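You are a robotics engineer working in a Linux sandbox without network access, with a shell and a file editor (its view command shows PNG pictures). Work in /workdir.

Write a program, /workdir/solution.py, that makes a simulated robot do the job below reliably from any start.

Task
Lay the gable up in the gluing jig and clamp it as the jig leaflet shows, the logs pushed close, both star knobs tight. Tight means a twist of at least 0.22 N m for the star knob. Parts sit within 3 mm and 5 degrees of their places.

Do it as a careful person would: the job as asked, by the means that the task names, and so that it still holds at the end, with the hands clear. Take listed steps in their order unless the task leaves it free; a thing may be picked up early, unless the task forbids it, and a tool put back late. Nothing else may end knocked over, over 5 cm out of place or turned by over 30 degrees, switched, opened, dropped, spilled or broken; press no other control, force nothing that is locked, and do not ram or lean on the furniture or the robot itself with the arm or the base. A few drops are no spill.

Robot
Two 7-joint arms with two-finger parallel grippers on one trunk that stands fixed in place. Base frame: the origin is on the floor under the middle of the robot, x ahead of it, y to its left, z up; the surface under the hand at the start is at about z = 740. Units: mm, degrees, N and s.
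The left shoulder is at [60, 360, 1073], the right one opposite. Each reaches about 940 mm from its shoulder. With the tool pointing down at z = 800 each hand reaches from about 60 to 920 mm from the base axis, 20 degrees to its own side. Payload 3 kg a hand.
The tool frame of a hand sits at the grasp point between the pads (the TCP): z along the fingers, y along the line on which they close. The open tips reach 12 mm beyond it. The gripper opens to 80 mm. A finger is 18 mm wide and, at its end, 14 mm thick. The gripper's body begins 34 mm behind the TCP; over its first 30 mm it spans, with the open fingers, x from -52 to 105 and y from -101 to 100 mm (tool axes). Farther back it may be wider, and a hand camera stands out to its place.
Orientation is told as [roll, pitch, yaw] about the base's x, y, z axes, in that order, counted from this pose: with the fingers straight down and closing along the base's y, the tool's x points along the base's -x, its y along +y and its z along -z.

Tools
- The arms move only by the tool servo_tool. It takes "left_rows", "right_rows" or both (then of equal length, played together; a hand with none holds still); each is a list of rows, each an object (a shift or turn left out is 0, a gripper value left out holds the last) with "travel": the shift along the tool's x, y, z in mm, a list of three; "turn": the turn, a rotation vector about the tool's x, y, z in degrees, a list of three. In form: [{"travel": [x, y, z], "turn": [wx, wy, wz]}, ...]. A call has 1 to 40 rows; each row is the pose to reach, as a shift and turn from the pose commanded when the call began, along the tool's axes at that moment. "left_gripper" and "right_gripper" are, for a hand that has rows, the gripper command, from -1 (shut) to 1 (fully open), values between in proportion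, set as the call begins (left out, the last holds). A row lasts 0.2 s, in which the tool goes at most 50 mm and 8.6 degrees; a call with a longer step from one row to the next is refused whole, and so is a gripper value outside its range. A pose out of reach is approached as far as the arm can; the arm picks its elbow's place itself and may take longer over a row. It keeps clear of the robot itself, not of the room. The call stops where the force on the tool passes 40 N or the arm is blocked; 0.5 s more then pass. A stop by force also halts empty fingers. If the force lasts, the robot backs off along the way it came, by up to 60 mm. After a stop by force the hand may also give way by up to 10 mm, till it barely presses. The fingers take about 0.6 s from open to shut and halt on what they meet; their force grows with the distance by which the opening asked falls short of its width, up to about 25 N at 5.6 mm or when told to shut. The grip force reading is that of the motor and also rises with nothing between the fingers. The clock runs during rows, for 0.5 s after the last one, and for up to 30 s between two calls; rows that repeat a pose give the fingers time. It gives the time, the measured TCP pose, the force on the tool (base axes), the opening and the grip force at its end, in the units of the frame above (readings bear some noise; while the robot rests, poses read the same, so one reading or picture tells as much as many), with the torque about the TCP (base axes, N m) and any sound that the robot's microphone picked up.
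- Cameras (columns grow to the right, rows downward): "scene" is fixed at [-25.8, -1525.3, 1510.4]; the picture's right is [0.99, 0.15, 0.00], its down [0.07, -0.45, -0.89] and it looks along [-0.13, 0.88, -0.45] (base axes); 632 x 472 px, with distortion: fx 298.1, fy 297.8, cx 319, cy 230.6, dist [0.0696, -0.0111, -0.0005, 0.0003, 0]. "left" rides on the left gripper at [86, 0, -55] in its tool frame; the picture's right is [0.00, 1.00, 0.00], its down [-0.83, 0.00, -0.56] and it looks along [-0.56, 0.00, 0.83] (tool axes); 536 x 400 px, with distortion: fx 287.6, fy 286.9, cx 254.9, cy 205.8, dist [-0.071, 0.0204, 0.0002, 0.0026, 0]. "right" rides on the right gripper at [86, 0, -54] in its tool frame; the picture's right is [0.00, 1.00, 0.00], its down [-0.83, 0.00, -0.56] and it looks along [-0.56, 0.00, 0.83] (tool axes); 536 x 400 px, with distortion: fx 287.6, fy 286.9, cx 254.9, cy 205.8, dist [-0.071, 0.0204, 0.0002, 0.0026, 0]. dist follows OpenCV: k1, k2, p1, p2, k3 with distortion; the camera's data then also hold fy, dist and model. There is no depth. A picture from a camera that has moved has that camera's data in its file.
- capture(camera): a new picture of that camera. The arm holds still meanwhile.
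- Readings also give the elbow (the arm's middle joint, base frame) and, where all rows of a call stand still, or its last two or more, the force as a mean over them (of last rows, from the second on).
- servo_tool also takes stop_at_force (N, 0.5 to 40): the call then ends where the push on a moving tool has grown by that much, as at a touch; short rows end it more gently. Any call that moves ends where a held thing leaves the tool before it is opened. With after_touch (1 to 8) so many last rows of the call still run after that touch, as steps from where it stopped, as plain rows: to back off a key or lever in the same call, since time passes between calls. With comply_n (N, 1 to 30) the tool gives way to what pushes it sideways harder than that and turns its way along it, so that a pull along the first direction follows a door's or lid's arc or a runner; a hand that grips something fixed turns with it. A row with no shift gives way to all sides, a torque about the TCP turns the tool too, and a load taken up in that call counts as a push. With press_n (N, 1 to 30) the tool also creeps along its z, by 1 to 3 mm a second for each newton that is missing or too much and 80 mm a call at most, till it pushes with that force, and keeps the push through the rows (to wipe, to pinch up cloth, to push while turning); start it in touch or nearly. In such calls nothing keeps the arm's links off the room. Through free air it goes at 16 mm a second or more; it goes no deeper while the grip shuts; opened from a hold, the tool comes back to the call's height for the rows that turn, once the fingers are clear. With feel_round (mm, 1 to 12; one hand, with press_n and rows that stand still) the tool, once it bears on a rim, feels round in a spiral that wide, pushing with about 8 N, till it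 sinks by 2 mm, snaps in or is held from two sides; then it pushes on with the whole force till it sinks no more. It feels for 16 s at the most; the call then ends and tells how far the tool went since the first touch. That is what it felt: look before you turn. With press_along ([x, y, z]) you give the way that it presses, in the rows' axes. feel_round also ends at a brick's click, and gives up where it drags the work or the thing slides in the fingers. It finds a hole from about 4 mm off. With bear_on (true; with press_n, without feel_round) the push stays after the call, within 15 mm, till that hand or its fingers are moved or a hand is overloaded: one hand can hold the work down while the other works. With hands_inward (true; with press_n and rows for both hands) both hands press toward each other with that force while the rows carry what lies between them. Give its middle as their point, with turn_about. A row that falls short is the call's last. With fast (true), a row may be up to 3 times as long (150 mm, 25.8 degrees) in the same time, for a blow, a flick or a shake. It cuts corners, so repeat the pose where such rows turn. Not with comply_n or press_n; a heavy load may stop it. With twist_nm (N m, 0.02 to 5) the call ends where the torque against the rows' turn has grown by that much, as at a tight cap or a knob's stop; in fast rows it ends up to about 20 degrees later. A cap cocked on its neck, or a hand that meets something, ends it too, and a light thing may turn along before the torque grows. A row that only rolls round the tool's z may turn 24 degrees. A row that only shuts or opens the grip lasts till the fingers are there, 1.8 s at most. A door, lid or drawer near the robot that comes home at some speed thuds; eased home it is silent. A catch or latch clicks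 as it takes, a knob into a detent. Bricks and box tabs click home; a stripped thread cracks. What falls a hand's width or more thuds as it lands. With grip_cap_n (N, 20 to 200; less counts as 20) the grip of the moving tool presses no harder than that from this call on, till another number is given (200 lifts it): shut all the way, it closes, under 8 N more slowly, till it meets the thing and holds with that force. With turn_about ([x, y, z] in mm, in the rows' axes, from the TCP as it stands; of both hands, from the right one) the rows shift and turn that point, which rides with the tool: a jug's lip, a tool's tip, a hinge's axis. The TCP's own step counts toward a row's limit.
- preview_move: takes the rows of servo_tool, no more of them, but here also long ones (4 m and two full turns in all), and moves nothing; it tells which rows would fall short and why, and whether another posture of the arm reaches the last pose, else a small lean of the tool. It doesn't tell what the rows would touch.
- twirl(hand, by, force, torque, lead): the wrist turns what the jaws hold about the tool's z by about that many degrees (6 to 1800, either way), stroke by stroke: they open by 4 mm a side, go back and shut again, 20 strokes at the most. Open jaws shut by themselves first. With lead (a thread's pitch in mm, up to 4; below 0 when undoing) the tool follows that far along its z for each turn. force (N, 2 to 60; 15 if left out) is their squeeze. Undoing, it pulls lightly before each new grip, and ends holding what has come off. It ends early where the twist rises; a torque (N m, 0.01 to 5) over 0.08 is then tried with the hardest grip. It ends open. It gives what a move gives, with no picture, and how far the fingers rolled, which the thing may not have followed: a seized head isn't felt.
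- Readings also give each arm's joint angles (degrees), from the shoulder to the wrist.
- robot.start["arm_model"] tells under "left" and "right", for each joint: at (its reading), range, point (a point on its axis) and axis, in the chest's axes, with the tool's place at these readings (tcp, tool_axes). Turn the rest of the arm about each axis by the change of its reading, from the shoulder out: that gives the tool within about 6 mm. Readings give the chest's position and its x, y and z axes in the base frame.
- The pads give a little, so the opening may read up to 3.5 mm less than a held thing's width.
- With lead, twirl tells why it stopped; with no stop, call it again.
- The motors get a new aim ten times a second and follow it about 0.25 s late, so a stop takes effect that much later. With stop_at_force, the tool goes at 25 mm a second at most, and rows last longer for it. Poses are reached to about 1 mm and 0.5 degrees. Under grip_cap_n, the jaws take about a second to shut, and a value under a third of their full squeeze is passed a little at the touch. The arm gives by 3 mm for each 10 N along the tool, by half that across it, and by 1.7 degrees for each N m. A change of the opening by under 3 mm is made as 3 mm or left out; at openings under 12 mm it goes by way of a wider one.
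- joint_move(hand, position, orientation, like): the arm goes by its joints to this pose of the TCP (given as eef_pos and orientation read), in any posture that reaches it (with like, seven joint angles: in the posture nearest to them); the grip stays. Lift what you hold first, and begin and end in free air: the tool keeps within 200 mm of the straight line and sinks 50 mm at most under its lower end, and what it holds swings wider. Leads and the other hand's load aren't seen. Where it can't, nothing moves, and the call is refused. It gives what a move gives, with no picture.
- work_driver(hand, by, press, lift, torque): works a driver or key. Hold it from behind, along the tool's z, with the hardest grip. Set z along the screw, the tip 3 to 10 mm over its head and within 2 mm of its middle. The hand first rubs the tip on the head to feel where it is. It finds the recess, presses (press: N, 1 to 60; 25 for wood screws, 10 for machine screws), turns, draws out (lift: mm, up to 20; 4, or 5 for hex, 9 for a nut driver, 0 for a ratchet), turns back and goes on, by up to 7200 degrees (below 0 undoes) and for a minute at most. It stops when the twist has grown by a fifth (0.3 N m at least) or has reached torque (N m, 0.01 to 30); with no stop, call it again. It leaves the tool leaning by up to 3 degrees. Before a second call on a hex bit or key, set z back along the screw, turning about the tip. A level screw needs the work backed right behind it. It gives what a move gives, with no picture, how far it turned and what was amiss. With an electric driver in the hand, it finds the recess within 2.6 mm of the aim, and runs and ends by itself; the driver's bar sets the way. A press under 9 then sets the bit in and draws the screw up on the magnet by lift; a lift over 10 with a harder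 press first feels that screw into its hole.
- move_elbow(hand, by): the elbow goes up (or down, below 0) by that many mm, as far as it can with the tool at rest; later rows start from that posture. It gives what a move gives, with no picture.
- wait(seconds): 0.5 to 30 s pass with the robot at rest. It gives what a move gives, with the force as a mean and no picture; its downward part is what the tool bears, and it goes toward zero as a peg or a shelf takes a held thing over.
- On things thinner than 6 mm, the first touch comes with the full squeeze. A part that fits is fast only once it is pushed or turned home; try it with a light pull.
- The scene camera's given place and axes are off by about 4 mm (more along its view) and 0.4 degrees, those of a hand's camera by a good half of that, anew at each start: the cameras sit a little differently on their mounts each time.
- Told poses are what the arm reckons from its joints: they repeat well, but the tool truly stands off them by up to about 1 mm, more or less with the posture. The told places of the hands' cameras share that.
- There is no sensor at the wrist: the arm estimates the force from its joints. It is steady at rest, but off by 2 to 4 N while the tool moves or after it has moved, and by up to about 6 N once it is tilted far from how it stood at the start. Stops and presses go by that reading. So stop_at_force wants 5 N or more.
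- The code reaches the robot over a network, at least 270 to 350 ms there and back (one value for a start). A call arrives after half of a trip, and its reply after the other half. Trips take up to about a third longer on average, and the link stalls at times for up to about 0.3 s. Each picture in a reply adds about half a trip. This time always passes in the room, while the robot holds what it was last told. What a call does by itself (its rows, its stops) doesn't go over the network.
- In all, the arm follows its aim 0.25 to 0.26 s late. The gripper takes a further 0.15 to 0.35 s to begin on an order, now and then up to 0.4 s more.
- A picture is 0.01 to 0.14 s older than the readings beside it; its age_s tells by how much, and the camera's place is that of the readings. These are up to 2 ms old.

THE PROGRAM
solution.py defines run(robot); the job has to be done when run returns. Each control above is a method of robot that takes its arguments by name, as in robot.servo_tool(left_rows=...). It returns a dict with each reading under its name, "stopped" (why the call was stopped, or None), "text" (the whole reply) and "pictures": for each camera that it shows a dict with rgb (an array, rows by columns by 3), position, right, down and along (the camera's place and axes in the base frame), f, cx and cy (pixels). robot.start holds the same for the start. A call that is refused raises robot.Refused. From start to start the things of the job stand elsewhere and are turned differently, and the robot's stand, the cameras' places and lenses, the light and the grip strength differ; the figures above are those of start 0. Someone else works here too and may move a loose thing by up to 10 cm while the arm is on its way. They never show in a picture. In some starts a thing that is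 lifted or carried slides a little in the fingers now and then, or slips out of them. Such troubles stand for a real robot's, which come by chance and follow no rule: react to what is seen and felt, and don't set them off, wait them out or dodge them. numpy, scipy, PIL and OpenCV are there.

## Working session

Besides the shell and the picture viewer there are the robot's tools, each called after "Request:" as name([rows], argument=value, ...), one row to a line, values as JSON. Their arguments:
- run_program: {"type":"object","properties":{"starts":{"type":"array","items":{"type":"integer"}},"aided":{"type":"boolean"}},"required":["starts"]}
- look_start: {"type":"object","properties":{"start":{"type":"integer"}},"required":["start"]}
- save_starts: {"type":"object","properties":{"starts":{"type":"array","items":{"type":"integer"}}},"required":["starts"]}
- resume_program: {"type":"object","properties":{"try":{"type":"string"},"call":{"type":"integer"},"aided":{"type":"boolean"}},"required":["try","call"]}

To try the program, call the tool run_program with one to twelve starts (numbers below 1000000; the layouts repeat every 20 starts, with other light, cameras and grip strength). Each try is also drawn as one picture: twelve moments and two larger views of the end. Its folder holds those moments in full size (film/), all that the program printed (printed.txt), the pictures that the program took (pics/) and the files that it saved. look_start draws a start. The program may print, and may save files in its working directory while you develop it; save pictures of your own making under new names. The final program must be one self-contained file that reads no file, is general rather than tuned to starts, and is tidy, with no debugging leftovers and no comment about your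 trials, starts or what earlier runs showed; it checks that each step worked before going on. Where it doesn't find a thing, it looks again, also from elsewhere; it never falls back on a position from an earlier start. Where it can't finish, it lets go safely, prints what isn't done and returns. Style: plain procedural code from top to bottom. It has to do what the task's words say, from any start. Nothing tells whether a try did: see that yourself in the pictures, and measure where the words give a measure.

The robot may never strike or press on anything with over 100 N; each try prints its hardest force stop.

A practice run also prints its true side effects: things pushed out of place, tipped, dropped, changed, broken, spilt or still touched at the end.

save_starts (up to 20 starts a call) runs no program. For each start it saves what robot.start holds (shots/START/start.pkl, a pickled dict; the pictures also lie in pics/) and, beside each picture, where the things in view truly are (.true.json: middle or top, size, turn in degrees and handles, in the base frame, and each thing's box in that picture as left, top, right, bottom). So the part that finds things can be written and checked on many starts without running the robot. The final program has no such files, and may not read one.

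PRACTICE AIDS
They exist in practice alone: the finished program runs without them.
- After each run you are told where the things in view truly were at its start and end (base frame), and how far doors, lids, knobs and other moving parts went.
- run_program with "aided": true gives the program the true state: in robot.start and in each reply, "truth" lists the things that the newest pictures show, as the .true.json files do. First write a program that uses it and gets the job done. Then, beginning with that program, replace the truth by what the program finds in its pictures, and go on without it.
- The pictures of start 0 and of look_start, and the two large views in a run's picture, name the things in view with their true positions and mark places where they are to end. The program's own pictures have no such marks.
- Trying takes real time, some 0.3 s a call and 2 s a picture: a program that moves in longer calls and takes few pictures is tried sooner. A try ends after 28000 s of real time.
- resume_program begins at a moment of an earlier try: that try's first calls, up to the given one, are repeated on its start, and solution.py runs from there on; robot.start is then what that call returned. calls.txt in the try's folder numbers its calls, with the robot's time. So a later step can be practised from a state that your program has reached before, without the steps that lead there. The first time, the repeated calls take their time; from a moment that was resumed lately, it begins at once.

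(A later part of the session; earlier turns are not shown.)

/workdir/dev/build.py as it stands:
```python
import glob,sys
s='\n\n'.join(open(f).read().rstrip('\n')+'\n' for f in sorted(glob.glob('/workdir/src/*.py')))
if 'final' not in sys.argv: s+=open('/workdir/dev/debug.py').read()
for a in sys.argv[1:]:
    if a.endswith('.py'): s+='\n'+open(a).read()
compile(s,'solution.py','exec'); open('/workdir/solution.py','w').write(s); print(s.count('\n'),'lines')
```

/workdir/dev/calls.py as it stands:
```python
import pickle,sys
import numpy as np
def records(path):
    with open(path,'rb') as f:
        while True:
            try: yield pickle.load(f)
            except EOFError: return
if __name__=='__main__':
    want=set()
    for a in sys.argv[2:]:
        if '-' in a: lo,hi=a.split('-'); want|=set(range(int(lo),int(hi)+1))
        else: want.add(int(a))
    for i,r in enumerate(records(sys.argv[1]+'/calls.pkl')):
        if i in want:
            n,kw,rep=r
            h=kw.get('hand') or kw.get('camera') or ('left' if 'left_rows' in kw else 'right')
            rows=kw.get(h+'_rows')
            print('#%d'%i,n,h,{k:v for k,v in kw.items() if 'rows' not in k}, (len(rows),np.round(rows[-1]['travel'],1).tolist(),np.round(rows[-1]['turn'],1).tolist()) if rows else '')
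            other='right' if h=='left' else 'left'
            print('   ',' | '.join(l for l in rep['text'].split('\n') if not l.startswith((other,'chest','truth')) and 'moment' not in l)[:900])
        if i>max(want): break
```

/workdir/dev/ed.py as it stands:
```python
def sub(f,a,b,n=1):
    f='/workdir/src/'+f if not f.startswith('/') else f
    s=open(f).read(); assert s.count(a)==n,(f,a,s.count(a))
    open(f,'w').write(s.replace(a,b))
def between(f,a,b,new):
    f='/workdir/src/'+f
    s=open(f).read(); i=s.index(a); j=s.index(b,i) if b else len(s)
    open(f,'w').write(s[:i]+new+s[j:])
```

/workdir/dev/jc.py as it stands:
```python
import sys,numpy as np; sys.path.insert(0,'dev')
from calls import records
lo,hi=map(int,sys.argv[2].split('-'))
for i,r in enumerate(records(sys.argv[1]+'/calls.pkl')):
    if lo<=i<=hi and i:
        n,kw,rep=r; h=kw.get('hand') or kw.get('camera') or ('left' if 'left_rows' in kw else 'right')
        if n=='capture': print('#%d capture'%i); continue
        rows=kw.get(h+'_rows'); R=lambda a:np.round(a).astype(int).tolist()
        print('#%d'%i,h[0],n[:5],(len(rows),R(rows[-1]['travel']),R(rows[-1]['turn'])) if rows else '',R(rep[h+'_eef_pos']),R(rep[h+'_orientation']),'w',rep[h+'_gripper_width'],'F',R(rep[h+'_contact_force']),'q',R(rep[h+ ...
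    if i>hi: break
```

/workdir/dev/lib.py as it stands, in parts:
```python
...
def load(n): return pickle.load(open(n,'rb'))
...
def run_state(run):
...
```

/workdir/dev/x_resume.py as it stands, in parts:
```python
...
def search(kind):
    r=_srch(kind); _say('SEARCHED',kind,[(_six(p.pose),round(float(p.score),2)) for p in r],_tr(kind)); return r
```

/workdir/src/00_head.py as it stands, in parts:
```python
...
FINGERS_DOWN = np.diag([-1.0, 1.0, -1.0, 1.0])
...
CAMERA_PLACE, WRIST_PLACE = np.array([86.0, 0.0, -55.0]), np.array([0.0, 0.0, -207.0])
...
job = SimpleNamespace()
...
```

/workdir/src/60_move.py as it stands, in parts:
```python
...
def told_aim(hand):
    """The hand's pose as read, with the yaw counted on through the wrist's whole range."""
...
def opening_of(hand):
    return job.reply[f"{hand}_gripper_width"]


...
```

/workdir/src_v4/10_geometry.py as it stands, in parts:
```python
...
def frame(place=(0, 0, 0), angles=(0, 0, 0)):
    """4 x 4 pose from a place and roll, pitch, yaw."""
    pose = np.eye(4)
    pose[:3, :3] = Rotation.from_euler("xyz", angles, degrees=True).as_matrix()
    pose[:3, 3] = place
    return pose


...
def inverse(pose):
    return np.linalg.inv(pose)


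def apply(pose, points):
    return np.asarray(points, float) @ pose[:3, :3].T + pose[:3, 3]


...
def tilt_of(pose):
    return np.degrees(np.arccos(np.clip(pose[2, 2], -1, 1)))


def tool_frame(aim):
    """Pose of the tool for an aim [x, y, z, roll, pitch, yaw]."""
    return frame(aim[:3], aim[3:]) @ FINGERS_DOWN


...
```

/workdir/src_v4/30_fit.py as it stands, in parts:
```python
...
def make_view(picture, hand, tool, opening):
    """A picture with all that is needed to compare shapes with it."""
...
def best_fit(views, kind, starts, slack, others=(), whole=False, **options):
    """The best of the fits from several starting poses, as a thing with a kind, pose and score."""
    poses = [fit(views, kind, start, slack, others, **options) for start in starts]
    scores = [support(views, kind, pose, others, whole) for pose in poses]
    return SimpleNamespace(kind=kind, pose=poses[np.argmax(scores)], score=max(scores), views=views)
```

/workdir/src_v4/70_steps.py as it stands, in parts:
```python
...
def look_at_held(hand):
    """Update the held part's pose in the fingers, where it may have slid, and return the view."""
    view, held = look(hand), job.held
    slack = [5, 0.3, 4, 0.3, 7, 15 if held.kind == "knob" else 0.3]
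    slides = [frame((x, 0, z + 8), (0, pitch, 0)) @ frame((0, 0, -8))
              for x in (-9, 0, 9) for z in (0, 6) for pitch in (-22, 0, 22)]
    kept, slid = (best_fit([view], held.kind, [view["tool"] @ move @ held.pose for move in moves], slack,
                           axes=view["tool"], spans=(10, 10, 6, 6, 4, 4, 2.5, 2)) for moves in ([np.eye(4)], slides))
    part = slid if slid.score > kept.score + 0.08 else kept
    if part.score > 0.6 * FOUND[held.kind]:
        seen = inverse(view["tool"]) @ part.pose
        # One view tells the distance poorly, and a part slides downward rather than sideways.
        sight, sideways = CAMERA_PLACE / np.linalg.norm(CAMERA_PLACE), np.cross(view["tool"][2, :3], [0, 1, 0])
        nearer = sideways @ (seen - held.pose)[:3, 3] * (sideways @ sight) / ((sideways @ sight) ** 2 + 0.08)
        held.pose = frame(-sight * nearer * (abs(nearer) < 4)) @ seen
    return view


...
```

View /tmp/a.png

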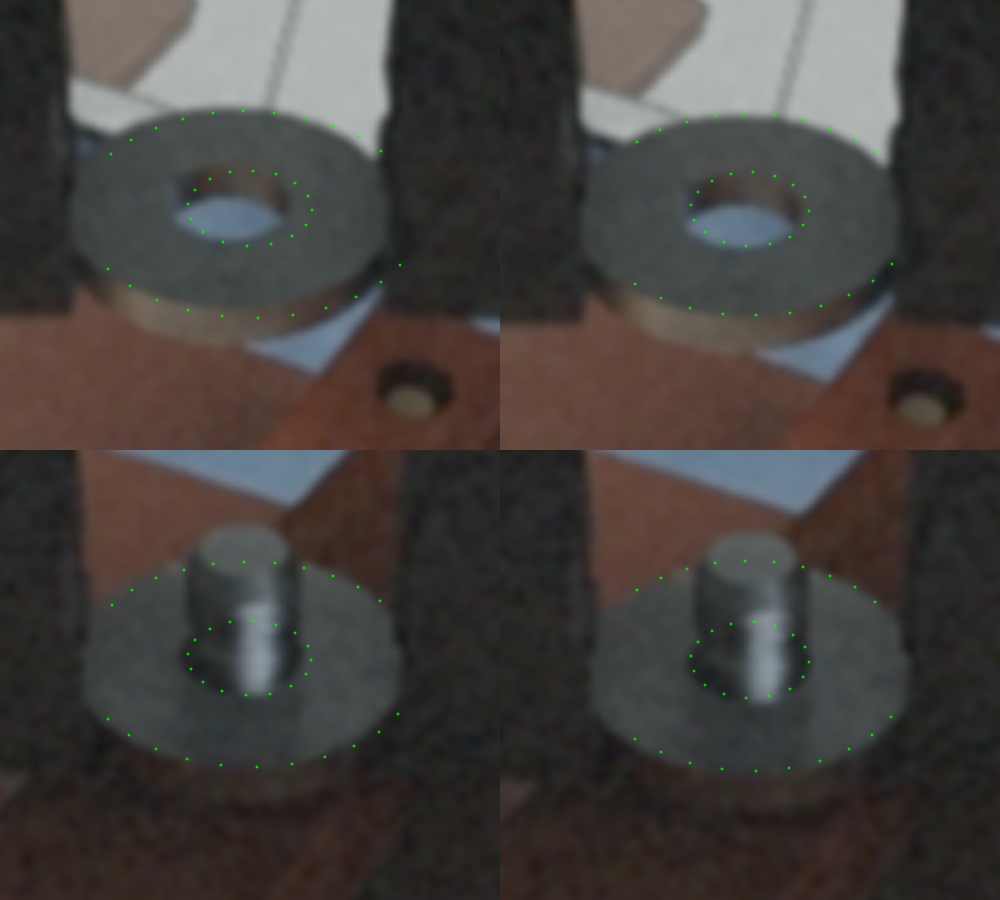

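```bash
cd /workdir && export OMP_NUM_THREADS=1 OPENBLAS_NUM_THREADS=1 && cat > dev/mk_held.py <<'E'
exec(open('dev/lib.py').read())
import re
os.makedirs('dev/held',exist_ok=True)
for run in sorted(sum((glob.glob('runs/%s_start*'%p) for p in sys.argv[1:]),[])):
    if not os.path.exists(run+'/calls.pkl') or not os.path.exists(run+'/trace.txt'): continue
    want={}
    for l in open(run+'/trace.txt'):
        m=re.search(r'TOOK (.*?) (\[.*?\]) w (.*)',l)
        if m: kind=m[1]; took=eval(m[2]); width=float(m[3]); n=0; tk=int(l.split('#')[1].split()[0])
        m=re.search(r'#(\d+) held (\[.*?\]) world (\[.*?\]) (\[.*\])',l)
        if m:
            w,tr=eval(m[3]),eval(m[4])
            if tr: want[int(m[1])]=dict(kind=kind,took=took,width=width,n=n,tk=tk,true=min(tr,key=lambda t:np.linalg.norm(np.array(t[0])-w[:3])))
            n+=1
    if not want: continue
    run_state(run); out=[]
    for i,r in enumerate(records(run+'/calls.pkl')):
        if i==0: job.reply=r; continue
        n,kw,rep=r
        if n=='capture':
            if i in want:
                h=kw['camera']; out.append(dict(want[i],run=run[5:],call=i,hand=h,pic=rep['pictures'][h],aim=told_aim(h),opening=opening_of(h),mount=job.mount[h].copy(),jig=job.jig.copy()))
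        elif 'left_eef_pos' in rep: job.reply=rep
    pickle.dump(out,open('dev/held/'+run[5:]+'.pkl','wb')); print(run,len(out),end='; ')
E
(python dev/mk_held.py 027 015 > /tmp/h1 2>&1 & python dev/mk_held.py 031 023 016 > /tmp/h2 2>&1; wait); tail -c 600 /tmp/h1 /tmp/h2; du -sh dev/held; df -h /workdir | tail -1
```

```text
==> /tmp/h1 <==
runs/015_start141 20; runs/015_start142 20; runs/015_start145 20; runs/015_start147 20; runs/015_start150 20; runs/015_start152 20; runs/015_start155 20; runs/015_start156 20; runs/015_start157 20; runs/015_start158 20; runs/027_start230 20; runs/027_start231 20; runs/027_start232 20; runs/027_start233 20; runs/027_start234 20; runs/027_start235 20; runs/027_start236 20; runs/027_start237 20; runs/027_start238 20; runs/027_start239 21; runs/027_start240 21; runs/027_start241 20; 
==> /tmp/h2 <==
art160 7; runs/016_start163 18; runs/016_start171 2; runs/016_start172 10; runs/016_start174 6; runs/016_start179 6; runs/023_start181 20; runs/023_start182 14; runs/023_start184 14; runs/023_start185 16; runs/023_start186 20; runs/023_start187 16; runs/023_start188 20; runs/023_start189 14; runs/023_start190 23; runs/023_start193 20; runs/031_start242 20; runs/031_start243 20; runs/031_start244 2; runs/031_start245 20; runs/031_start246 20; runs/031_start247 20; runs/031_start248 20; runs/031_start249 20; runs/031_start257 20; runs/031_start260 30; runs/031_start263 21; runs/031_start264 32; 562M	dev/held
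/dev/vda        252G   14G   68G  18% /
```

```bash
cd /workdir && export OMP_NUM_THREADS=1 OPENBLAS_NUM_THREADS=1 && cat > dev/t_held.py <<'E'
exec(open('dev/lib.py').read())
part_no=int(sys.argv[1]); res=[]
def raw(view,kind,pose,ys,multi):
    slack=[5,ys,4,0.3,7,15 if kind=='knob' else 0.3]
    slides=[frame((x,0,z+8),(0,p,0))@frame((0,0,-8)) for x in (-9,0,9) for z in (0,6) for p in (-22,0,22)]
    first=[frame((0,y,0)) for y in ((0,-1.2,1.2) if multi else (0,))]
    kept=best_fit([view],kind,[view['tool']@m@pose for m in first],slack,axes=view['tool'],spans=(10,10,6,6,4,4,2.5,2))
    return inverse(view['tool'])@kept.pose,kept.score
for f in sorted(glob.glob('dev/held/*.pkl'))[part_no::2]:
    for d in load(f):
        if d['n']>0: continue
        job.mount[d['hand']]=d['mount']; v=make_view(d['pic'],d['hand'],tool_frame(d['aim']),d['opening']); pose=frame(d['took'][:3],d['took'][3:])
        res.append(dict(run=d['run'],call=d['call'],kind=d['kind'],hand=d['hand'],took=pose,tool=v['tool'],true=apply(inverse(v['tool']),d['true'][0]),fits={k:raw(v,d['kind'],pose,*k) for k in ((0.3,0),(1,0),(2,0),(1,1))}))
pickle.dump(res,open('/tmp/held%d.pkl'%part_no,'wb'))
E
time (python dev/t_held.py 0 & python dev/t_held.py 1; wait)
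cat > dev/t_held2.py <<'E'
exec(open('dev/lib.py').read())
R=load('/tmp/held0.pkl')+load('/tmp/held1.pkl')
def corr(r,seen,lim=4):
    sight,sideways=CAMERA_PLACE/np.linalg.norm(CAMERA_PLACE),np.cross(r['tool'][2,:3],[0,1,0])
    nearer=sideways@(seen-r['took'])[:3,3]*(sideways@sight)/((sideways@sight)**2+0.08)
    return (frame(-sight*nearer*(abs(nearer)<lim))@seen)[:3,3],nearer
for kind in ('log','spacer','bar','washer','knob'):
    G=[r for r in R if kind in r['kind']]; print(kind,len(G))
    e=np.array([r['took'][:3,3]-r['true'] for r in G]); print('   took    ','mean',np.round(e.mean(0),2),'sd',np.round(e.std(0),2),'max',np.round(np.abs(e).max(0),1))
    for k in R[0]['fits']:
        e=np.array([corr(r,r['fits'][k][0])[0]-r['true'] for r in G]); n=np.array([corr(r,r['fits'][k][0])[1] for r in G])
        print('  ',str(k).ljust(8),'mean',np.round(e.mean(0),2),'sd',np.round(e.std(0),2),'max',np.round(np.abs(e).max(0),1),'nearer',np.round([n.mean(),n.std()],1),'>4:',(abs(n)>4).sum(),'score',round(np.mean([r['fits'][k][1] for r in G]),2))
E
python dev/t_held2.py
```

```text
log 197
   took     mean [-0.16  0.07 -0.82] sd [0.66 0.49 1.07] max [1.8 1.6 5.1]
   (0.3, 0) mean [-0.24  0.14 -0.42] sd [0.68 0.48 0.86] max [3.3 1.3 4.3] nearer [-0.6  0.8] >4: 1 score 0.65
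   (1, 0)   mean [-0.22  0.15 -0.42] sd [0.64 0.5  0.85] max [1.7 1.5 3.6] nearer [-0.6  0.7] >4: 0 score 0.65
   (2, 0)   mean [-0.22  0.15 -0.41] sd [0.64 0.5  0.85] max [1.7 1.5 3.6] nearer [-0.6  0.7] >4: 0 score 0.65
   (1, 1)   mean [-0.22  0.15 -0.37] sd [0.64 0.5  0.84] max [1.7 1.5 3.5] nearer [-0.6  0.7] >4: 0 score 0.66
spacer 96
   took     mean [-0.03  0.07 -0.67] sd [0.66 0.58 0.89] max [2.2 1.4 3.4]
   (0.3, 0) mean [ 0.25  0.09 -0.83] sd [1.22 0.56 1.03] max [7.7 1.5 7.7] nearer [1.5 1.1] >4: 2 score 0.74
   (1, 0)   mean [ 0.25  0.08 -0.83] sd [1.21 0.6  1.02] max [7.7 1.6 7.7] nearer [1.5 1.1] >4: 2 score 0.74
   (2, 0)   mean [ 0.25  0.08 -0.83] sd [1.21 0.6  1.02] max [7.7 1.6 7.7] nearer [1.5 1.1] >4: 2 score 0.74
   (1, 1)   mean [ 0.25  0.08 -0.83] sd [1.21 0.61 1.02] max [7.7 1.5 7.7] nearer [1.5 1.1] >4: 2 score 0.75
bar 89
   took     mean [-0.    0.08 -0.29] sd [0.59 0.6  1.2 ] max [1.7 1.4 4.6]
   (0.3, 0) mean [ 0.07  0.13 -0.46] sd [0.55 0.53 0.83] max [1.5 1.4 2.7] nearer [0.8 0.6] >4: 0 score 0.68
   (1, 0)   mean [ 0.07  0.13 -0.46] sd [0.55 0.53 0.83] max [1.5 1.5 2.7] nearer [0.8 0.6] >4: 0 score 0.68
   (2, 0)   mean [ 0.07  0.13 -0.46] sd [0.55 0.53 0.83] max [1.5 1.5 2.7] nearer [0.8 0.6] >4: 0 score 0.68
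   (1, 1)   mean [ 0.07  0.13 -0.46] sd [0.55 0.53 0.83] max [1.5 1.5 2.7] nearer [0.8 0.6] >4: 0 score 0.68
washer 86
   took     mean [-0.02  0.04 -0.48] sd [0.67 0.52 0.99] max [2.5 1.5 4.2]
   (0.3, 0) mean [-0.17  0.08 -0.43] sd [0.81 0.49 1.19] max [3.6 1.2 5.7] nearer [-0.6  1.1] >4: 2 score 0.65
   (1, 0)   mean [ 0.    0.12 -0.54] sd [0.81 0.54 1.17] max [4.5 1.4 6.9] nearer [-0.2  0.9] >4: 1 score 0.66
   (2, 0)   mean [ 0.01  0.11 -0.54] sd [0.81 0.59 1.15] max [4.5 1.9 6.9] nearer [-0.2  0.9] >4: 1 score 0.66
   (1, 1)   mean [ 0.01  0.14 -0.54] sd [0.82 0.55 1.12] max [4.5 1.4 6.9] nearer [-0.2  1. ] >4: 1 score 0.67
knob 78
   took     mean [ 0.1   0.02 -0.21] sd [0.51 0.5  1.23] max [1.4 1.3 7. ]
   (0.3, 0) mean [ 0.17 -0.01 -0.36] sd [1.03 0.55 1.36] max [8.1 1.5 8.6] nearer [-0.3  1.2] >4: 1 score 0.47
   (1, 0)   mean [ 0.18 -0.02 -0.37] sd [1.09 0.58 1.4 ] max [8.7 1.5 9.1] nearer [-0.3  1.3] >4: 1 score 0.47
   (2, 0)   mean [ 0.18 -0.02 -0.37] sd [1.1  0.58 1.41] max [8.8 1.5 9.2] nearer [-0.3  1.3] >4: 1 score 0.47
   (1, 1)   mean [ 0.18 -0.02 -0.37] sd [1.09 0.58 1.4 ] max [8.7 1.5 9.1] nearer [-0.3  1.3] >4: 1 score 0.47
real	0m12.751s
user	0m23.549s
sys	0m1.124s
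```

```bash
cd /workdir && export OMP_NUM_THREADS=1 OPENBLAS_NUM_THREADS=1 && cat >> dev/t_held2.py <<'E'
print()
for r in R:
    s,sc=r['fits'][(1,0)]; c,n=corr(r,s); s0=r['fits'][(0.3,0)][0]
    if abs(n)>3.3 or np.abs(c-r['true']).max()>3 or np.abs(r['took'][:3,3]-r['true']).max()>3.3 or abs(corr(r,s0)[1])>4: print(r['run'],r['call'],r['kind'],'true-took',np.round(r['true']-r['took'][:3,3],1),'seen-took',np.round((s-r['took'])[:3,3],1),'nearer %.1f'%n,'err',np.round(c-r['true'],1),'score %.2f'%sc,'tooltilt',round(tilt_of(r['tool']@FINGERS_DOWN)))
E
python dev/t_held2.py | sed -n '/^$/,$p'
```

```text
015_start141 105 eaves log true-took [ 0.2 -0.2  3.7] seen-took [-0.1  0.3  2.6] nearer -0.1 err [-0.2  0.5 -1.1] score 0.66 tooltilt 0
015_start141 163 bar true-took [0.2 0.4 3.3] seen-took [ 0.9 -0.3  2. ] nearer 1.0 err [-0.1 -0.7 -0.8] score 0.71 tooltilt 0
023_start186 36 peak log true-took [-1.   0.3  2.5] seen-took [-0.6  0.2 -0.6] nearer -0.6 err [ 1.  -0.  -3.5] score 0.66 tooltilt 0
023_start186 369 knob true-took [ 0.5 -0.2 -7. ] seen-took [ 0.8 -0.  -1.9] nearer 0.9 err [-0.5  0.2  5.6] score 0.31 tooltilt 0
027_start232 252 washer true-took [-0.1  0.1  4.2] seen-took [-1.1  0.5 -0.3] nearer -1.2 err [ 0.   0.4 -5.2] score 0.21 tooltilt 0
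027_start234 127 eaves log true-took [-0.3 -0.2 -0.7] seen-took [-3.3  0.4  1.1] nearer -3.6 err [ 0.   0.6 -0.1] score 0.34 tooltilt 0
027_start238 177 bar true-took [-0.3  0.1  3.5] seen-took [0.8 0.5 2.4] nearer 0.9 err [ 0.4  0.4 -0.6] score 0.77 tooltilt 0
015_start142 183 washer true-took [ 0.  -0.9  3. ] seen-took [ 4.5 -0.3 -3.9] nearer 4.8 err [ 4.5  0.6 -6.9] score 0.28 tooltilt 0
015_start152 124 lower log true-took [-0.8 -0.9  3.8] seen-took [-0.2  0.4  4.1] nearer -0.2 err [0.8 1.3 0.2] score 0.74 tooltilt 0
015_start158 100 upper log true-took [-0.9 -0.7  5.1] seen-took [-0.4  0.1  5.1] nearer -0.4 err [ 0.8  0.8 -0.2] score 0.67 tooltilt 0
015_start158 221 bar true-took [-0.3  0.   4.6] seen-took [ 1.  -0.   2.8] nearer 1.0 err [ 0.4 -0.1 -1.2] score 0.59 tooltilt 0
023_start187 445 washer true-took [-2.5  0.3  4.2] seen-took [-0.4 -0.5 -0.2] nearer -0.4 err [ 2.4 -0.9 -4.6] score 0.16 tooltilt 0
027_start231 125 spacer true-took [ 0.1 -0.1  3.4] seen-took [ 7.8 -0.1 -4.3] nearer 8.3 err [ 7.7 -0.  -7.7] score 0.31 tooltilt 0
027_start239 148 spacer true-took [ 0.2 -0.   1.1] seen-took [ 7.2 -0.5 -3.4] nearer 7.3 err [ 7.  -0.5 -4.5] score 0.69 tooltilt 36
031_start243 78 lower log true-took [-0.6 -1.   0.1] seen-took [-3.7 -0.5 -1.4] nearer -3.9 err [ 0.2  0.5 -3.6] score 0.32 tooltilt 0
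031_start243 223 knob true-took [-0.2 -0.8  4.5] seen-took [ 8.5 -0.7 -4.6] nearer 9.1 err [ 8.7  0.1 -9.1] score 0.14 tooltilt 0
031_start260 195 washer true-took [-1.3  0.7  0.1] seen-took [-1.9  1.5  0.8] nearer -2.0 err [ 1.1  0.7 -0.4] score 0.67 tooltilt 0
031_start260 228 washer true-took [-0.8  0.4  0.4] seen-took [-1.3  1.3  0.5] nearer -1.3 err [ 0.7  1.  -0.6] score 0.70 tooltilt 0
```

```bash
cd /workdir && export OMP_NUM_THREADS=1 OPENBLAS_NUM_THREADS=1 && python - <<'E'
exec(open('dev/ed.py').read())
sub('70_steps.py','slack = [5, 0.3, 4, 0.3, 7, 15 if','slack = [5, 1, 4, 0.3, 7, 15 if')
sub('70_steps.py','''        held.pose = frame(-sight * nearer * (abs(nearer) < 4)) @ seen
''','''        likely = frame(-sight * nearer) @ seen
        held.pose = likely if abs(nearer) < 4 or np.linalg.norm((likely - held.pose)[:3, 3]) < 2.5 else seen
''')
E
sed -n '/#76 TOOK/,/#80 MISHAP/p;/#200 TOOK/,/#231 TOOK/p' runs/031_start263/trace.txt | cut -c1-250; echo; sed -n '/#276 TOOK/,/#332 TOOK/p' runs/031_start263/trace.txt | grep -v ' fit ' | cut -c1-250
```

```text
 181 #76 TOOK lower log [24.7, 0.0, 8.2, 180.0, 0.0, 0.0] w 18.5
 187 #78      fit lower log 1 0.34 moved [0.7, 2.9, 2.8]
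 187 #78      fit lower log 18 0.34 moved [0.6, -8.0, 12.0]
 187 #78 held [24.4, -0.7, 3.7, 179.9, 2.4, -0.1] world [607.1, -29.7, 840.8, 0.3, -2.3, -90.2] [([608.0, -31.0, 837.0], -90.0, 0)]
 187 #78      fit jig 1 0.56 moved [0.5, 0.1, 0.1]
 187 #78   jig [670.3, -29.7, 761.0, 0.0, 0.0, 0.2] [([670.0, -30.0, 771.0], -90.0, 0)]
 190 #80    stop servo_tool [606.8, -5.8, 775.9] F [0.3, 0.2, 2.9] w 18.5 stopped in row 9 (left hand): the force on the tool changed by as much as was asked; the commanded pose now li []
 193 #80 MISHAP in put the lower log met something on its way down
 531 #200 TOOK bar [46.7, 0.0, 8.5, -180.0, 0.0, -180.0] w 21.0
 536 #202      fit bar 1 0.5 moved [-0.9, 0.4, 0.4]
 536 #202      fit bar 18 0.5 moved [-13.3, 0.4, 17.7]
 536 #202 held [46.7, 0.4, 8.6, 180.0, -0.3, -179.9] world [679.0, 5.9, 836.3, -0.1, 0.4, -0.3] [([679.0, 6.0, 835.0], 0.0, 0), ([600.0, -315.0, 755.0], -90.0, 0)]
 536 #202      fit jig 1 0.6 moved [-0.1, -0.0, 0.0]
 536 #202   jig [669.7, -29.5, 761.7, 0.0, 0.0, -0.0] [([670.0, -30.0, 771.0], -90.0, 0)]
 538 #204    stop servo_tool [724.8, 5.2, 798.0] F [-1.2, -0.1, 1.2] w 21.0 stopped in row 20 (right hand): the force on the tool changed by as much as was asked; the commanded pose now  []
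 562 #207      fit bar 1 0.46 moved [-0.4, 0.1, 1.4]
 562 #207      fit bar 18 0.46 moved [-13.1, -0.0, 18.8]
 562 #207 held [46.8, 0.4, 7.4, 180.0, -0.6, -179.7] world [676.9, 4.6, 782.8, 0.1, 0.3, -0.1] [([677.0, 4.0, 781.0], 0.0, 0), ([600.0, -315.0, 755.0], -90.0, 0)]
 562 #207 thread True [723.6, 4.3, 790.5, 0.1, -0.3, 0.2] [724.6, 5.2, 790.5, 0.1, -0.3, 0.1]
 567 #209 MISHAP in put the right arm did not get there
 576 #213 UNWOUND [-17.8, -8.5, -31.9, 122.5, -5.0, 64.9, -27.4]
 582 #215      fit jig 1 0.41 moved [0.2, -1.0, -0.1]
 582 #215   jig [669.9, -30.5, 761.6, 0.0, 0.0, -0.2] [([669.0, -31.0, 771.0], -90.0, 0)]
 582 #215      fit bar 1 0.56 moved [-0.7, 0.1, 0.1]
 582 #215      fit bar 1 0.56 moved [-0.7, 0.1, 0.1]
 582 #215 CHECK bar [-0.7, 0.1, 0.1] 0.05 0.56
 585 #217      fit jig 1 0.45 moved [0.2, 0.3, -0.1]
 585 #217   jig [670.1, -30.3, 761.6, 0.0, 0.0, -0.2] [([669.0, -31.0, 771.0], -90.0, 0)]
 585 #217      fit bar 1 0.58 moved [-1.0, 0.0, 0.0]
 585 #217      fit bar 1 0.58 moved [-1.0, 0.0, 0.0]
 585 #217 CHECK bar [-1.0, 0.0, 0.0] 0.04 0.58
 585 #217      fit eaves log 1 0.57 moved [-0.7, 0.4, 0.0]
 585 #217      fit eaves log 8 0.68 moved [-1.4, 0.2, -0.1]
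 585 #217 CHECK eaves log [-0.7, 0.4, 0.0] 0.28 0.57
 601 #225   loose bar [600,-314,756,0,0,-90] 0.76 | washer [670,-314,760,0,0,0] 0.87 | washer [670,-244,760,0,0,-1] 0.80 | knob [763,-308,761,0,0,13] 0.64 | knob [817,-426,754,-6,37,-2] 0.36
 636 #227      fit bar 1 0.89 moved [-0.0, 0.3, 0.1]
 636 #227 grasp bar right [600.4, -361.5, 763.8, -0.0, 0.1, -89.9] open 35.5 cost 0.94 
 646 #231 TOOK bar [47.1, 0.0, 8.0, -180.0, -0.1, -180.0] w 21.0

 738 #276 TOOK knob [0.3, 0.0, 12.0, 180.0, 0.1, 165.0] w 34.4
 742 #278 held [0.2, 0.0, 12.2, -180.0, -0.2, 165.6] world [703.1, 4.7, 833.0, 0.1, -0.1, 44.3] [([703.0, 4.0, 832.0], 105.0, 0), ([816.0, -426.0, 753.0], 115.0, 39)]
 742 #278   jig [669.3, -30.6, 761.6, 0.0, 0.1, -0.3] [([669.0, -31.0, 771.0], -90.0, 0)]
 745 #280    stop servo_tool [703.7, 4.2, 821.4] F [-0.1, 0.8, 1.0] w 34.4 stopped in row 9 (right hand): the force on the tool changed by as much as was asked; the commanded pose now l []
 748 #281 held [0.2, -0.0, 12.0, -179.6, -1.9, 165.1] world [703.6, 4.1, 809.3, 0.5, 1.4, 45.3] [([704.0, 4.0, 808.0], 105.0, 0), ([816.0, -426.0, 753.0], 115.0, 39)]
 748 #281 thread True [703.7, 4.2, 821.4, 0.2, -0.4, 30.4] [703.8, 4.2, 813.3, 0.1, -0.2, 30.4]
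 748 #282    stop twirl [703.8, 4.4, 817.4] F [-1.0, -0.2, 0.8] w 53.8  ['fingers rolled: 1010.0']
 818 #283    stop twirl [703.8, 4.6, 815.1] F [-1.3, 0.5, -0.1] w 53.8  ['fingers rolled: 900.0']
 887 #284    stop twirl [703.6, 4.3, 814.6] F [-1.9, 0.7, 0.1] w 53.8 the twist at the wrist rose to the torque asked for ['fingers rolled: 260.0']
 927 #285    stop twirl [703.6, 4.4, 814.3] F [-0.2, -0.5, -0.3] w 53.8 the twist at the wrist rose to the torque asked for ['fingers rolled: 9.0']
 946 #288   jig [670.2, -30.1, 761.6, 0.0, 0.1, -0.1] [([669.0, -31.0, 771.0], -90.0, 0)]
 946 #288 CHECK knob [-0.0, -0.0, -0.6] 0.0 0.53
 946 #288 CHECK knob [-0.0, -0.0, -0.6] 0.0 0.53
 960 #296   loose knob [817,-426,754,-6,37,-2] 0.36
1003 #304   loose knob [817,-426,754,-6,37,-2] 0.36
1053 #313   loose knob [817,-426,754,-6,37,-2] 0.36
1100 #322   loose knob [817,-426,754,-6,37,-2] 0.36
1127 #326 closer knob [816.9, -426.0, 754.3, -2.4, 33.8, 0.3] 0.31 [([703.0, 4.0, 801.0], 64.0, 0), ([816.0, -426.0, 753.0], 115.0, 39)]
1127 #326 grasp knob right [817.3, -425.6, 765.5, -2.1, -14.1, 2.2] open 47.8 cost 17.56 
1133 #328 grasp knob right [817.5, -425.4, 765.7, -2.3, -10.1, 0.6] open 47.8 cost 17.46 
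1142 #332 TOOK knob [3.3, 0.0, 11.1, 180.0, -48.0, -179.9] w 35.6
```

```bash
cd /workdir && export OMP_NUM_THREADS=1 OPENBLAS_NUM_THREADS=1 && python dev/jc.py runs/031_start263 203-213 | cut -c1-250; python - <<'E'
exec(open('dev/lib.py').read())
for i,r in enumerate(records('runs/031_start263/calls.pkl')):
    if i in (208,209): print(r[1]); print(r[2]['text'][:1200])
    if i>209: break
E
```

```text
#203 r servo (5, [0, 0, 21], [0, 0, 0]) [726, 5, 823] [0, 0, 0] w 21.0 F [-1, -1, 1] q [25, 56, 5, 69, -5, 55, 31]  
#204 r servo (22, [0, 0, 33], [0, 0, 0]) [725, 5, 798] [0, 0, 0] w 21.0 F [-1, 0, 1] q [26, 59, 5, 68, -5, 53, 31]  stopped in row 20 (right hand): the force on the tool change stop_at_force
#205 r servo (3, [0, 0, 0], [0, 0, 0]) [724, 4, 790] [0, 0, 1] w 21.0 F [3, -1, 7] q [25, 59, 5, 69, -5, 52, 30]   press_n
#206 r servo (1, [0, 0, 0], [0, 0, 1]) [724, 4, 790] [0, 0, 0] w 21.0 F [3, 1, 7] q [26, 59, 5, 69, -5, 52, 31]   stop_at_force
#207 capture
#208 r servo (1, [0, 0, 0], [0, 0, 0]) [724, 4, 790] [0, 0, 0] w 30.0 F [0, 0, 0] q [26, 59, 5, 69, -5, 52, 31]  
#209 r servo (3, [0, 0, -22], [0, 0, 0]) [721, 4, 806] [0, 0, 0] w 30.0 F [0, -1, -1] q [26, 57, 5, 70, -5, 53, 31]  
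#210 r servo (1, [0, 0, 0], [0, 0, 0]) [721, 4, 806] [0, 0, 0] w 38.1 F [-1, 0, 0] q [26, 57, 5, 70, -5, 54, 31]  
#211 r servo (3, [0, 0, -22], [0, 0, 0]) [721, 4, 829] [0, 0, 0] w 38.1 F [-1, -1, -1] q [26, 55, 5, 70, -5, 55, 31]  
#212 r servo (8, [14, -7, -272], [0, 0, 0]) [708, -3, 1101] [0, 0, 0] w 38.1 F [-1, 1, 0] q [26, 39, 6, 58, -4, 84, 30]  
#213 r joint  [382, -759, 1100] [0, 0, -20] w 38.1 F [-2, 0, 1] q [-18, -8, -32, 122, -5, 65, -27]  
{'right_rows': [{'travel': [0.0, 0.0, -1.1368683772161603e-13], 'turn': [-2.0820029085579285e-18, -2.5708833698444492e-17, -1.1625590996280874e-18]}], 'right_gripper': -0.25}
t: 565.2
left_eef_pos: [378.1, 759.7, 1099.2]
left_orientation: [0.1, 0.0, 20.1]
left_contact_force: [0.7, -1.5, 0.8]
left_mean force: [0.74, -1.35, 0.76]
left_moment: [-0.09, 0.03, 0.11]
left_gripper_width: 79.8
left_gripper_force: 0.1
left_joint angles: [10.3, -14.7, -57.8, 122.7, -13.7, 65.9, -20.8]
left_elbow: [35.9, 434.9, 1390.0]
right_eef_pos: [723.9, 4.2, 790.5]
right_orientation: [0.1, -0.4, 0.1]
right_contact_force: [-0.1, 0.5, 0.1]
right_mean force: [-0.12, 0.52, 0.11]
right_moment: [0.01, -0.03, 0.07]
right_gripper_width: 30.0
right_gripper_force: 0.0
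right_joint angles: [25.7, 59.0, 4.6, 68.7, -5.1, 52.1, 31.1]
right_elbow: [339.0, -218.1, 1165.0]
right joints allow a turn about the tool's z of: [100.0, -260.0]
chest position: [0.1, -0.0, 1073.1]
chest axes: [[1.0, 0.0, 0.0], [0.0, 1.0, 0.0], [0.0, 0.0, 1.0]]
{'right_rows': [{'travel': [-0.03019882584806055, 0.006688865112955522, -5.499913025675937], 'turn': [-1.324362442984089e-17, -3.699640757757942e-15, -2.1867867068643215e-17]}, {'travel': [-0.09059647754395428, 0.020066595338866566, -16.49973907702804], 'turn': [-1.324362442984089e-17, -3.699640757757942e-15, -2.1867867068643215e-17]}, {'travel': [-0.12079530339190114, 0.02675546045182209, -21.99965210270409], 'turn': [-1.324362442984089e-17, -3.699640757757942e-15, -2.1867867068643215e-17]}]}
t: 566.8
left_eef_pos: [378.1, 759.7, 1099.2]
left_orientation: [0.1, 0.0, 20.1]
left_contact_force: [1.0, -1.6, 1.1]
left_moment: [-0.06, 0.04, 0.08]
left_gripper_width: 79.8
left_gripper_force: 0.0
left_joint angles: [10.3, -14.7, -57.8, 122.7, -13.7, 65.9, -20.8]
left_elbow: [35.9, 434.9, 1390.0]
right_eef_pos: [720.8, 4.1, 806.2]
right_orientation: [0.1, 0.1, 0.1]
right_contact_force: [-0.4, -0.8, -1.1]
right_moment: [0.15, 0.08, 0.08]
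right_gripper_width: 30.0
right_gripper_force: 0.2
right_joint angles: [25.5, 56.9, 4.8, 70.0, -4.8, 53.4, 31.0]
right_elbow: [336.0, -219.8, 1176.9]
right joints allow a turn about the tool's z of: [100.0, -260.0]
chest position: [0.1, -0.0, 1073.1]
chest axes: [[1.0, 0.0, 0.0], [0.0, 1.0, 0.0], [0.0, 0.0, 1.0]]
```

```bash
cd /workdir && cat src/40_find.py; awk 'length>120{print FILENAME": "FNR}' src/*.py
```

```text
# ---------------------------------------------------------------- finding things

def grid(step):
    """The x and y of a map of the work area: x grows along its rows, y down its columns."""
    return np.meshgrid(np.arange(MAP_X[0], MAP_X[1], step), np.arange(MAP_Y[0], MAP_Y[1], step))


def height_map(things, margin=0):
    """The height of the table and the things on it, mm by mm, with each widened by margin."""
    heights = np.full(grid(1.0)[0].shape, job.table_z, np.float32)
    pieces = [apply(thing.pose, piece) for thing in things for piece in SHAPES[thing.kind]["pieces"]]
    for corners in sorted(pieces, key=lambda piece: piece[:, 2].max()):
        hull = cv2.convexHull(np.round((corners[:, :2] - [MAP_X[0], MAP_Y[0]]) * 16).astype(np.int32))
        cv2.fillConvexPoly(heights, hull, float(corners[:, 2].max()), shift=4)
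    return cv2.dilate(heights, cv2.getStructuringElement(cv2.MORPH_ELLIPSE, (2 * margin + 1,) * 2))


def map_cells(points):
    """The rows and the columns of points in a height map."""
    return tuple(np.round(np.clip(points[:, axis], low, high - 1) - low).astype(int)
                 for axis, (low, high) in ((1, MAP_Y), (0, MAP_X)))


def height_at(heights, points):
    return heights[map_cells(points)]


def placed_things():
    return [SimpleNamespace(kind=STEPS[step][0], pose=job.jig @ place) for step, place in job.placed.items()]


def all_things(but=None):
    things = [SimpleNamespace(kind="jig", pose=job.jig)] + list(job.boards.values()) + job.pegs
    return things + placed_things() + [part for part in job.loose if part is not but]


def top_view(view, height, depth=MAP_X, left_out=()):
    """The slopes (x + iy) of the picture's log colours as laid on a level plane, and where it shows that."""
    x, y = grid(2.0)
    at = project(view, np.dstack([x, y, np.full_like(x, height)]))
    free = np.ones(view["image"].shape[:2], np.uint8)
    for piece in [apply(view["tool"], piece) for piece in finger_corners(view["opening"], 1.0)] + list(left_out):
        cv2.fillConvexPoly(free, cv2.convexHull(project(view, piece).astype(np.int32)), 0)
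    colours = cv2.GaussianBlur(sample(np.log(view["image"] + 4), at), (0, 0), 1.0)
    shown = in_picture(view, at, 5) & (cv2.erode(sample(free, at), np.ones((5, 5))) > 0)
    slopes = np.gradient(colours, axis=1) + 1j * np.gradient(colours, axis=0)
    return slopes, shown & (x > depth[0]) & (x < depth[1])


def outline_stamp(outline, yaw, radius):
    """The slopes round a turned outline on the map, with its ends as strong as its sides."""
    half = int(radius / 2) + 6
    area = np.zeros((2 * half + 1, 2 * half + 1), np.uint8)
    corners = outline @ frame(angles=(0, 0, yaw))[:2, :2].T / 2 + half
    cv2.fillPoly(area, [np.round(corners * 16).astype(np.int32)], 255, shift=4)
    area, turn = cv2.GaussianBlur(area.astype(np.float32), (0, 0), 1.2), np.exp(1j * np.radians(yaw))
    slopes = (np.gradient(area, axis=1) + 1j * np.gradient(area, axis=0)) / turn
    return (slopes.real / np.abs(slopes.real).sum() + 1j * slopes.imag / np.abs(slopes.imag).sum()) * turn / 2


def outline_matches(kind, tipped, signed, unsigned):
    """How well a kind's outline, lying flat or tipped, matches the edges all over the map, yaw by yaw.

    The round parts glint, so their rims and holes are also sought among edges of any colour and sign."""
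    def match(edges, stamp):
        return sum(cv2.filter2D(np.float32(half(edges)), -1, np.float32(half(stamp)), borderType=cv2.BORDER_CONSTANT)
                   for half in (np.real, np.imag))

    outline = SHAPES[kind]["outline"]
    radius = np.linalg.norm(outline, axis=1).max()
    if kind == "washer" or (SHAPES[kind]["round"] and not tipped):
        for narrowing, yaw in [(1, 0)] + [(0.75, yaw) for yaw in (0, 45, 90, 135)] * tipped:
            rim, hole = (outline_stamp(circle(size) * [1, narrowing], yaw, radius) for size in (radius, 4.5))
            both = sum(share * stamp ** 2 / (np.abs(stamp) + 1e-9) for share, stamp in ((0.67, rim), (0.33, hole)))
            yield np.maximum(match(signed, rim) * (not tipped), match(unsigned, both)), 0
    else:
        outline = rectangle(outline[:, 0].min(), outline[:, 0].max(), -8, 8) if tipped else outline
        for yaw in np.arange(0, 360 if kind in LOGS and not tipped else 180, 360 / radius):
            yield match(signed, outline_stamp(outline, yaw, radius)), yaw


def spot(top_views, kind, count, allowed=True, tipped=False):
    """The likeliest places [x, y, yaw] of a thing's outline in the top views, where the map allows it."""
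    seen = sum(shown.astype(np.float32) for _, shown in top_views)
    left, top, width, height = cv2.boundingRect((seen > 0).astype(np.uint8))
    box = np.s_[top:top + height, left:left + width]
    if not np.any((seen > 0) & allowed):
        return []
    signed = unsigned = 0
    for slopes, shown in top_views:
        share, own = shown[box] / np.maximum(seen[box], 1), slopes[box] @ np.float32(CONTRAST[kind])
        signed = signed + share * own / np.sqrt(np.abs(own) ** 2 + 0.003)
        strength = (np.abs(slopes[box]) ** 2).sum(axis=2) + (0.001 if tipped else 0.006)
        unsigned = unsigned + share * (slopes[box] ** 2).sum(axis=2) / strength
    best, best_yaw = np.zeros((2, height, width), np.float32)
    for match, yaw in outline_matches(kind, tipped, signed, unsigned):
        best_yaw[match > best] = yaw
        best = np.maximum(best, match)
    best *= ((seen > 0) & allowed)[box]
    x, y = (values[box] for values in grid(2.0))
    places = []
    while len(places) < count and best.max() > 0.25:
        peak = np.unravel_index(np.argmax(best), best.shape)
        places.append((x[peak], y[peak], best_yaw[peak]))
        best[np.hypot(x - x[peak], y - y[peak]) < 22] = 0
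    return places


def attitudes(kind, yaw, by_a_step):
    """How a part may lie: flat, and otherwise. Only by a step can it lean."""
    turns = [frame(angles=(0, 0, turn)) for turn in {"bar": (0, 180), "knob": (0, 30)}.get(kind, (0,))]
    flat = [(0, 0, yaw)] + [(0, 180, yaw)] * (kind == "knob")
    if SHAPES[kind]["round"]:
        tilts = {"spacer": [90], "knob": [37, 90], "washer": [50]}[kind] + [22] * by_a_step
        tipped = [(0, tilt, yaw + way) for tilt in tilts for way in range(0, 360, 45)]
    else:
        tipped = [(roll, 0, yaw) for roll in [-90, 90] + [-30, 0, 30] * by_a_step]
    return [[frame(angles=angles) @ turn for angles in group for turn in turns] for group in (flat, tipped)]


def settled(kind, pose, heights):
    """The pose in which a part comes to rest as it sinks; a log or bar may slope along its length."""
    across, poses = np.cross([0, 0, 1], pose[:3, 0]), []
    for slope in [0] if SHAPES[kind]["round"] else range(-21, 22, 3):
        sloped = pose.copy()
        sloped[:3, :3] = stepped(np.r_[0, 0, 0, slope * across])[:3, :3] @ pose[:3, :3]
        points = apply(sloped, SHAPES[kind]["points"])
        sloped[2, 3] += np.percentile(height_at(heights, points) - points[:, 2], 75 if SHAPES[kind]["round"] else 99)
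        poses.append(sloped)
    return min(poses, key=lambda sloped: sloped[2, 3])


def identify(views, kind, x, y, yaw, heights):
    """The pose in which a part near x, y best explains the views."""
    def standing(turned, level):
        return frame((x, y, level - apply(turned, shape["corners"])[:, 2].min())) @ turned

    shape = SHAPES[kind]
    under = height_at(heights, apply(frame((x, y, 0), (0, 0, yaw)), shape["points"] * [1.05, 1.3, 1]))
    by_a_step = int(np.ptp(under) > 3 or kind == "washer")
    levels = set(np.percentile(under, (0, 50, 85, 100), method="nearest"))
    levels |= {level + PEG_HEIGHT for level in levels if kind == "washer"}
    flat, tipped = attitudes(kind, yaw, by_a_step)
    guesses = [(standing(turned, level), [5, 5, 0.7, 0.4, 0.4, 8]) for turned in flat for level in levels]
    for turned in tipped:
        starts = [standing(turned, np.mean(under))]
        starts += [settled(kind, starts[0], heights)] if np.ptp(under) > 3 else []
        guesses += [(start, [5, 5, 4, 12, 12, 12] if by_a_step else [5, 5, 0.7, 1, 1, 12]) for start in starts]
    parts, others = [], solids_near(x, y)
    for start, slack in guesses:
        part = best_fit(views, kind, [start], slack, others, whole=True, spans=(8, 8, 5, 4, 2.5, 2.5, 1.5))
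        part.score *= resting_well(part, heights) * (1.0 if slack[3] < 1 else 0.9 if tilt_of(part.pose) < 55 else 0.85)
        parts.append(part)
    return max(parts, key=lambda part: part.score)


def solids_near(x, y):
    """The placed parts above the logs, where they may hide a part at x, y."""
    return solids_of(thing for thing in placed_things()
                     if thing.kind in CLAMP_PARTS and np.hypot(*(thing.pose[:2, 3] - (x, y))) < 90)


def resting_well(part, heights):
    """1 for a part that lies on what is under it; less as it sinks into that or floats."""
    points = apply(part.pose, SHAPES[part.kind]["points"])
    gaps = points[:, 2] - height_at(heights, points)
    floats = gaps.min() - (PEG_HEIGHT + 3) * (part.kind == "washer")
    sinks = -np.percentile(gaps, {"knob": 3, "washer": 20}.get(part.kind, 10))
    return np.exp(-(max(sinks - 3, floats - 3, 0) / 4) ** 2)


def identify_again(views, part):
    """Try all the ways a part may lie once more, now centred on it."""
    heights = height_map(all_things(but=part))
    again = identify(views, part.kind, *part.pose[:2, 3], yaw_of(part.pose), heights)
    same = best_fit(views, part.kind, [part.pose], slack_of(part), solids_near(*part.pose[:2, 3]), whole=True)
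    same.score *= 0.9 * resting_well(same, heights)
    return max(again, same, key=lambda part: part.score)


def slack_of(part):
    """How far a closer look may shift and turn a part that has been found."""
    return [3, 3, 0.7, 0.3, 0.3, 4] if not 2 < tilt_of(part.pose) < 178 else [3, 3, 3, 6, 6, 6]


def tint(views, kind, pose, inset):
    """The log of red over blue where the views show a thing, a little inside its edges."""
    colours = [np.ones((1, 3))]
    for view in views:
        points = SHAPES[kind]["points"][visible_edges(view, kind, pose)] * inset
        if len(points):
            colours.append(sample(view["image"], project(view, apply(pose, points))[None])[0])
    red, _, blue = np.log(np.vstack(colours) + 4).T
    return np.median(red - blue)


def likeness(views, kind, pose):
    """1 where the views show the right colour for a part at this pose, less where they do not."""
    off = tint(views, kind, pose, 0.7) - job.jig_tint[views[0]["hand"]] - TINT[kind]
    return np.exp(-(max(abs(off) - 0.3, 0) / 0.25) ** 2)


def candidates(views, kind):
    """Where a part may be: flat or tipped, on the table, a board or something higher, or on its post.

    A leaning washer looks round from one side only, so it is sought view by view."""
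    known, thickness = job.loose + placed_things(), np.ptp(SHAPES[kind]["span"])
    around, parts = height_map(all_things(), 20)[::2, ::2], height_map(known, 2)[::2, ::2]
    fittings = [apply(job.jig, piece) for piece in SHAPES["jig"]["pieces"][1:] * (kind != "washer") + [JIG_LABEL]]
    tried, taken = [], [part.pose[:2, 3] for part in known if part.kind == kind]
    groups = [[view] for view in views] if kind == "washer" else [views]
    for tipped, group in [(False, views)] + [(True, group) for group in groups]:
        for height in (21, 35, 49, 63):
            level = job.table_z + height
            tops = [top_view(view, level, job.jig[0, 3] + np.array([-270, 195]), fittings) for view in group]
            room = (around > level - 23) & (parts < level + 5 - thickness)
            for x, y, yaw in spot(tops, kind, 5 if tipped or height > 21 else 11, room, tipped):
                is_new = (all(np.abs(np.subtract(other, (x, y, yaw))).max() > 4 for other in tried)
                          and all(np.hypot(*(place - (x, y))) > 10 for place in taken))
                if is_new and likeness(views, kind, frame((x, y, level - thickness / 2), (0, 0, yaw))) > 0.3:
                    tried.append((x, y, yaw))
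                    yield x, y, yaw
    awaited, place = STEPS[len(job.placed)]
    if kind == awaited and SHAPES[kind]["round"]:
        yield *(job.jig @ place)[:2, 3], 0


def least_score(kind):
    """The score from which a part counts as found. It falls while searches show none clearly."""
    return FOUND[kind] * max(1 - 0.1 * job.poor_searches, 0.6)


def is_clear(part):
    return part.score > FOUND[part.kind] + 0.1


def count_missing(kind):
    return sum(name == kind for name, _ in STEPS[len(job.placed):]) - sum(part.kind == kind for part in job.loose)


def parts_seen(views, kind):
    """What may be the missing parts of a kind in the views, with their scores."""
    heights, missing = height_map(all_things()), count_missing(kind)
    parts = []
    for x, y, yaw in candidates(views, kind):
        part = identify(views, kind, x, y, yaw, heights)
        if part.score > 0.6 * least_score(kind):
            part = identify_again(views, part)
            in_a_leaflet = intrusion(part.pose[None, :3, 3]) > 0
            part.score *= likeness(views, kind, part.pose) * 0.85 ** times_doubted(part) * 0.55 ** in_a_leaflet
            parts = [other for other in parts if distance(other, part) > 12 or other.score > part.score]
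            if part.score > least_score(kind) and all(distance(other, part) > 12 for other in parts):
                parts.append(part)
        if sum(part.score > FOUND[kind] + 0.2 for part in parts) >= missing:
            break
    return parts


def note_parts(parts):
    """Add parts to the loose ones, best first, as far as they are missing and there is room for them."""
    for part in sorted(parts, key=lambda part: FOUND[part.kind] - part.score):
        if count_missing(part.kind) > 0 and resting_well(part, height_map(all_things())) > 0.2:
            job.loose.append(part)


def find_parts(views, kinds):
    """Add the loose parts of these kinds that the views show to those that are known; clear ones come first."""
    unclear = [part for part in job.loose if not is_clear(part)]
    job.loose = [part for part in job.loose if is_clear(part)]
    for kind in kinds:
        parts = parts_seen(views, kind) if count_missing(kind) else []
        note_parts(part for part in parts if is_clear(part))
        unclear += [part for part in parts if not is_clear(part)]
    note_parts(unclear)


def distance(thing, other):
    return np.linalg.norm(thing.pose[:3, 3] - other.pose[:3, 3])


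def times_doubted(part):
    """How often a closer look has failed to show such a part at this place."""
    return sum(other.kind == part.kind and distance(other, part) < 6 for other in job.doubted)


def find_board(views, side):
    """Note the board on that side of the jig, if the views show it."""
    tops = [top_view(view, job.table_z + BOARD_HEIGHT) for view in views]
    starts = [frame((x, y, job.table_z + BOARD_HEIGHT), (0, 0, yaw + turn))
              for x, y, yaw in spot(tops, "board", 1) for turn in (0, 90)]
    if starts:
        board = best_fit(views, "board", starts, [5, 5, 0.5, 0.1, 0.1, 3])
        if board.score > 0.25:
            job.boards[side] = board


def find_open_table(views):
    """Note where along the row of leaflets the views show only the bare, blue table."""
    ys = np.arange(*MAP_Y)
    points = np.c_[np.full_like(ys, job.bench[0] + LEAFLET_X + 40), ys, np.full_like(ys, job.table_z)]
    for view in views:
        at = project(view, points)
        red, _, blue = np.log(sample(view["image"], at[None])[0] + 4).T
        bare = in_picture(view, at) & (red - blue < job.jig_tint[view["hand"]] - 0.8)
        job.no_leaflet |= np.convolve(bare, np.ones(41), "same") > 40
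```

```bash
cd /workdir && rm -rf src_v5 && cp -r src src_v5 && python dev/build.py
```

```text
1650 lines
```

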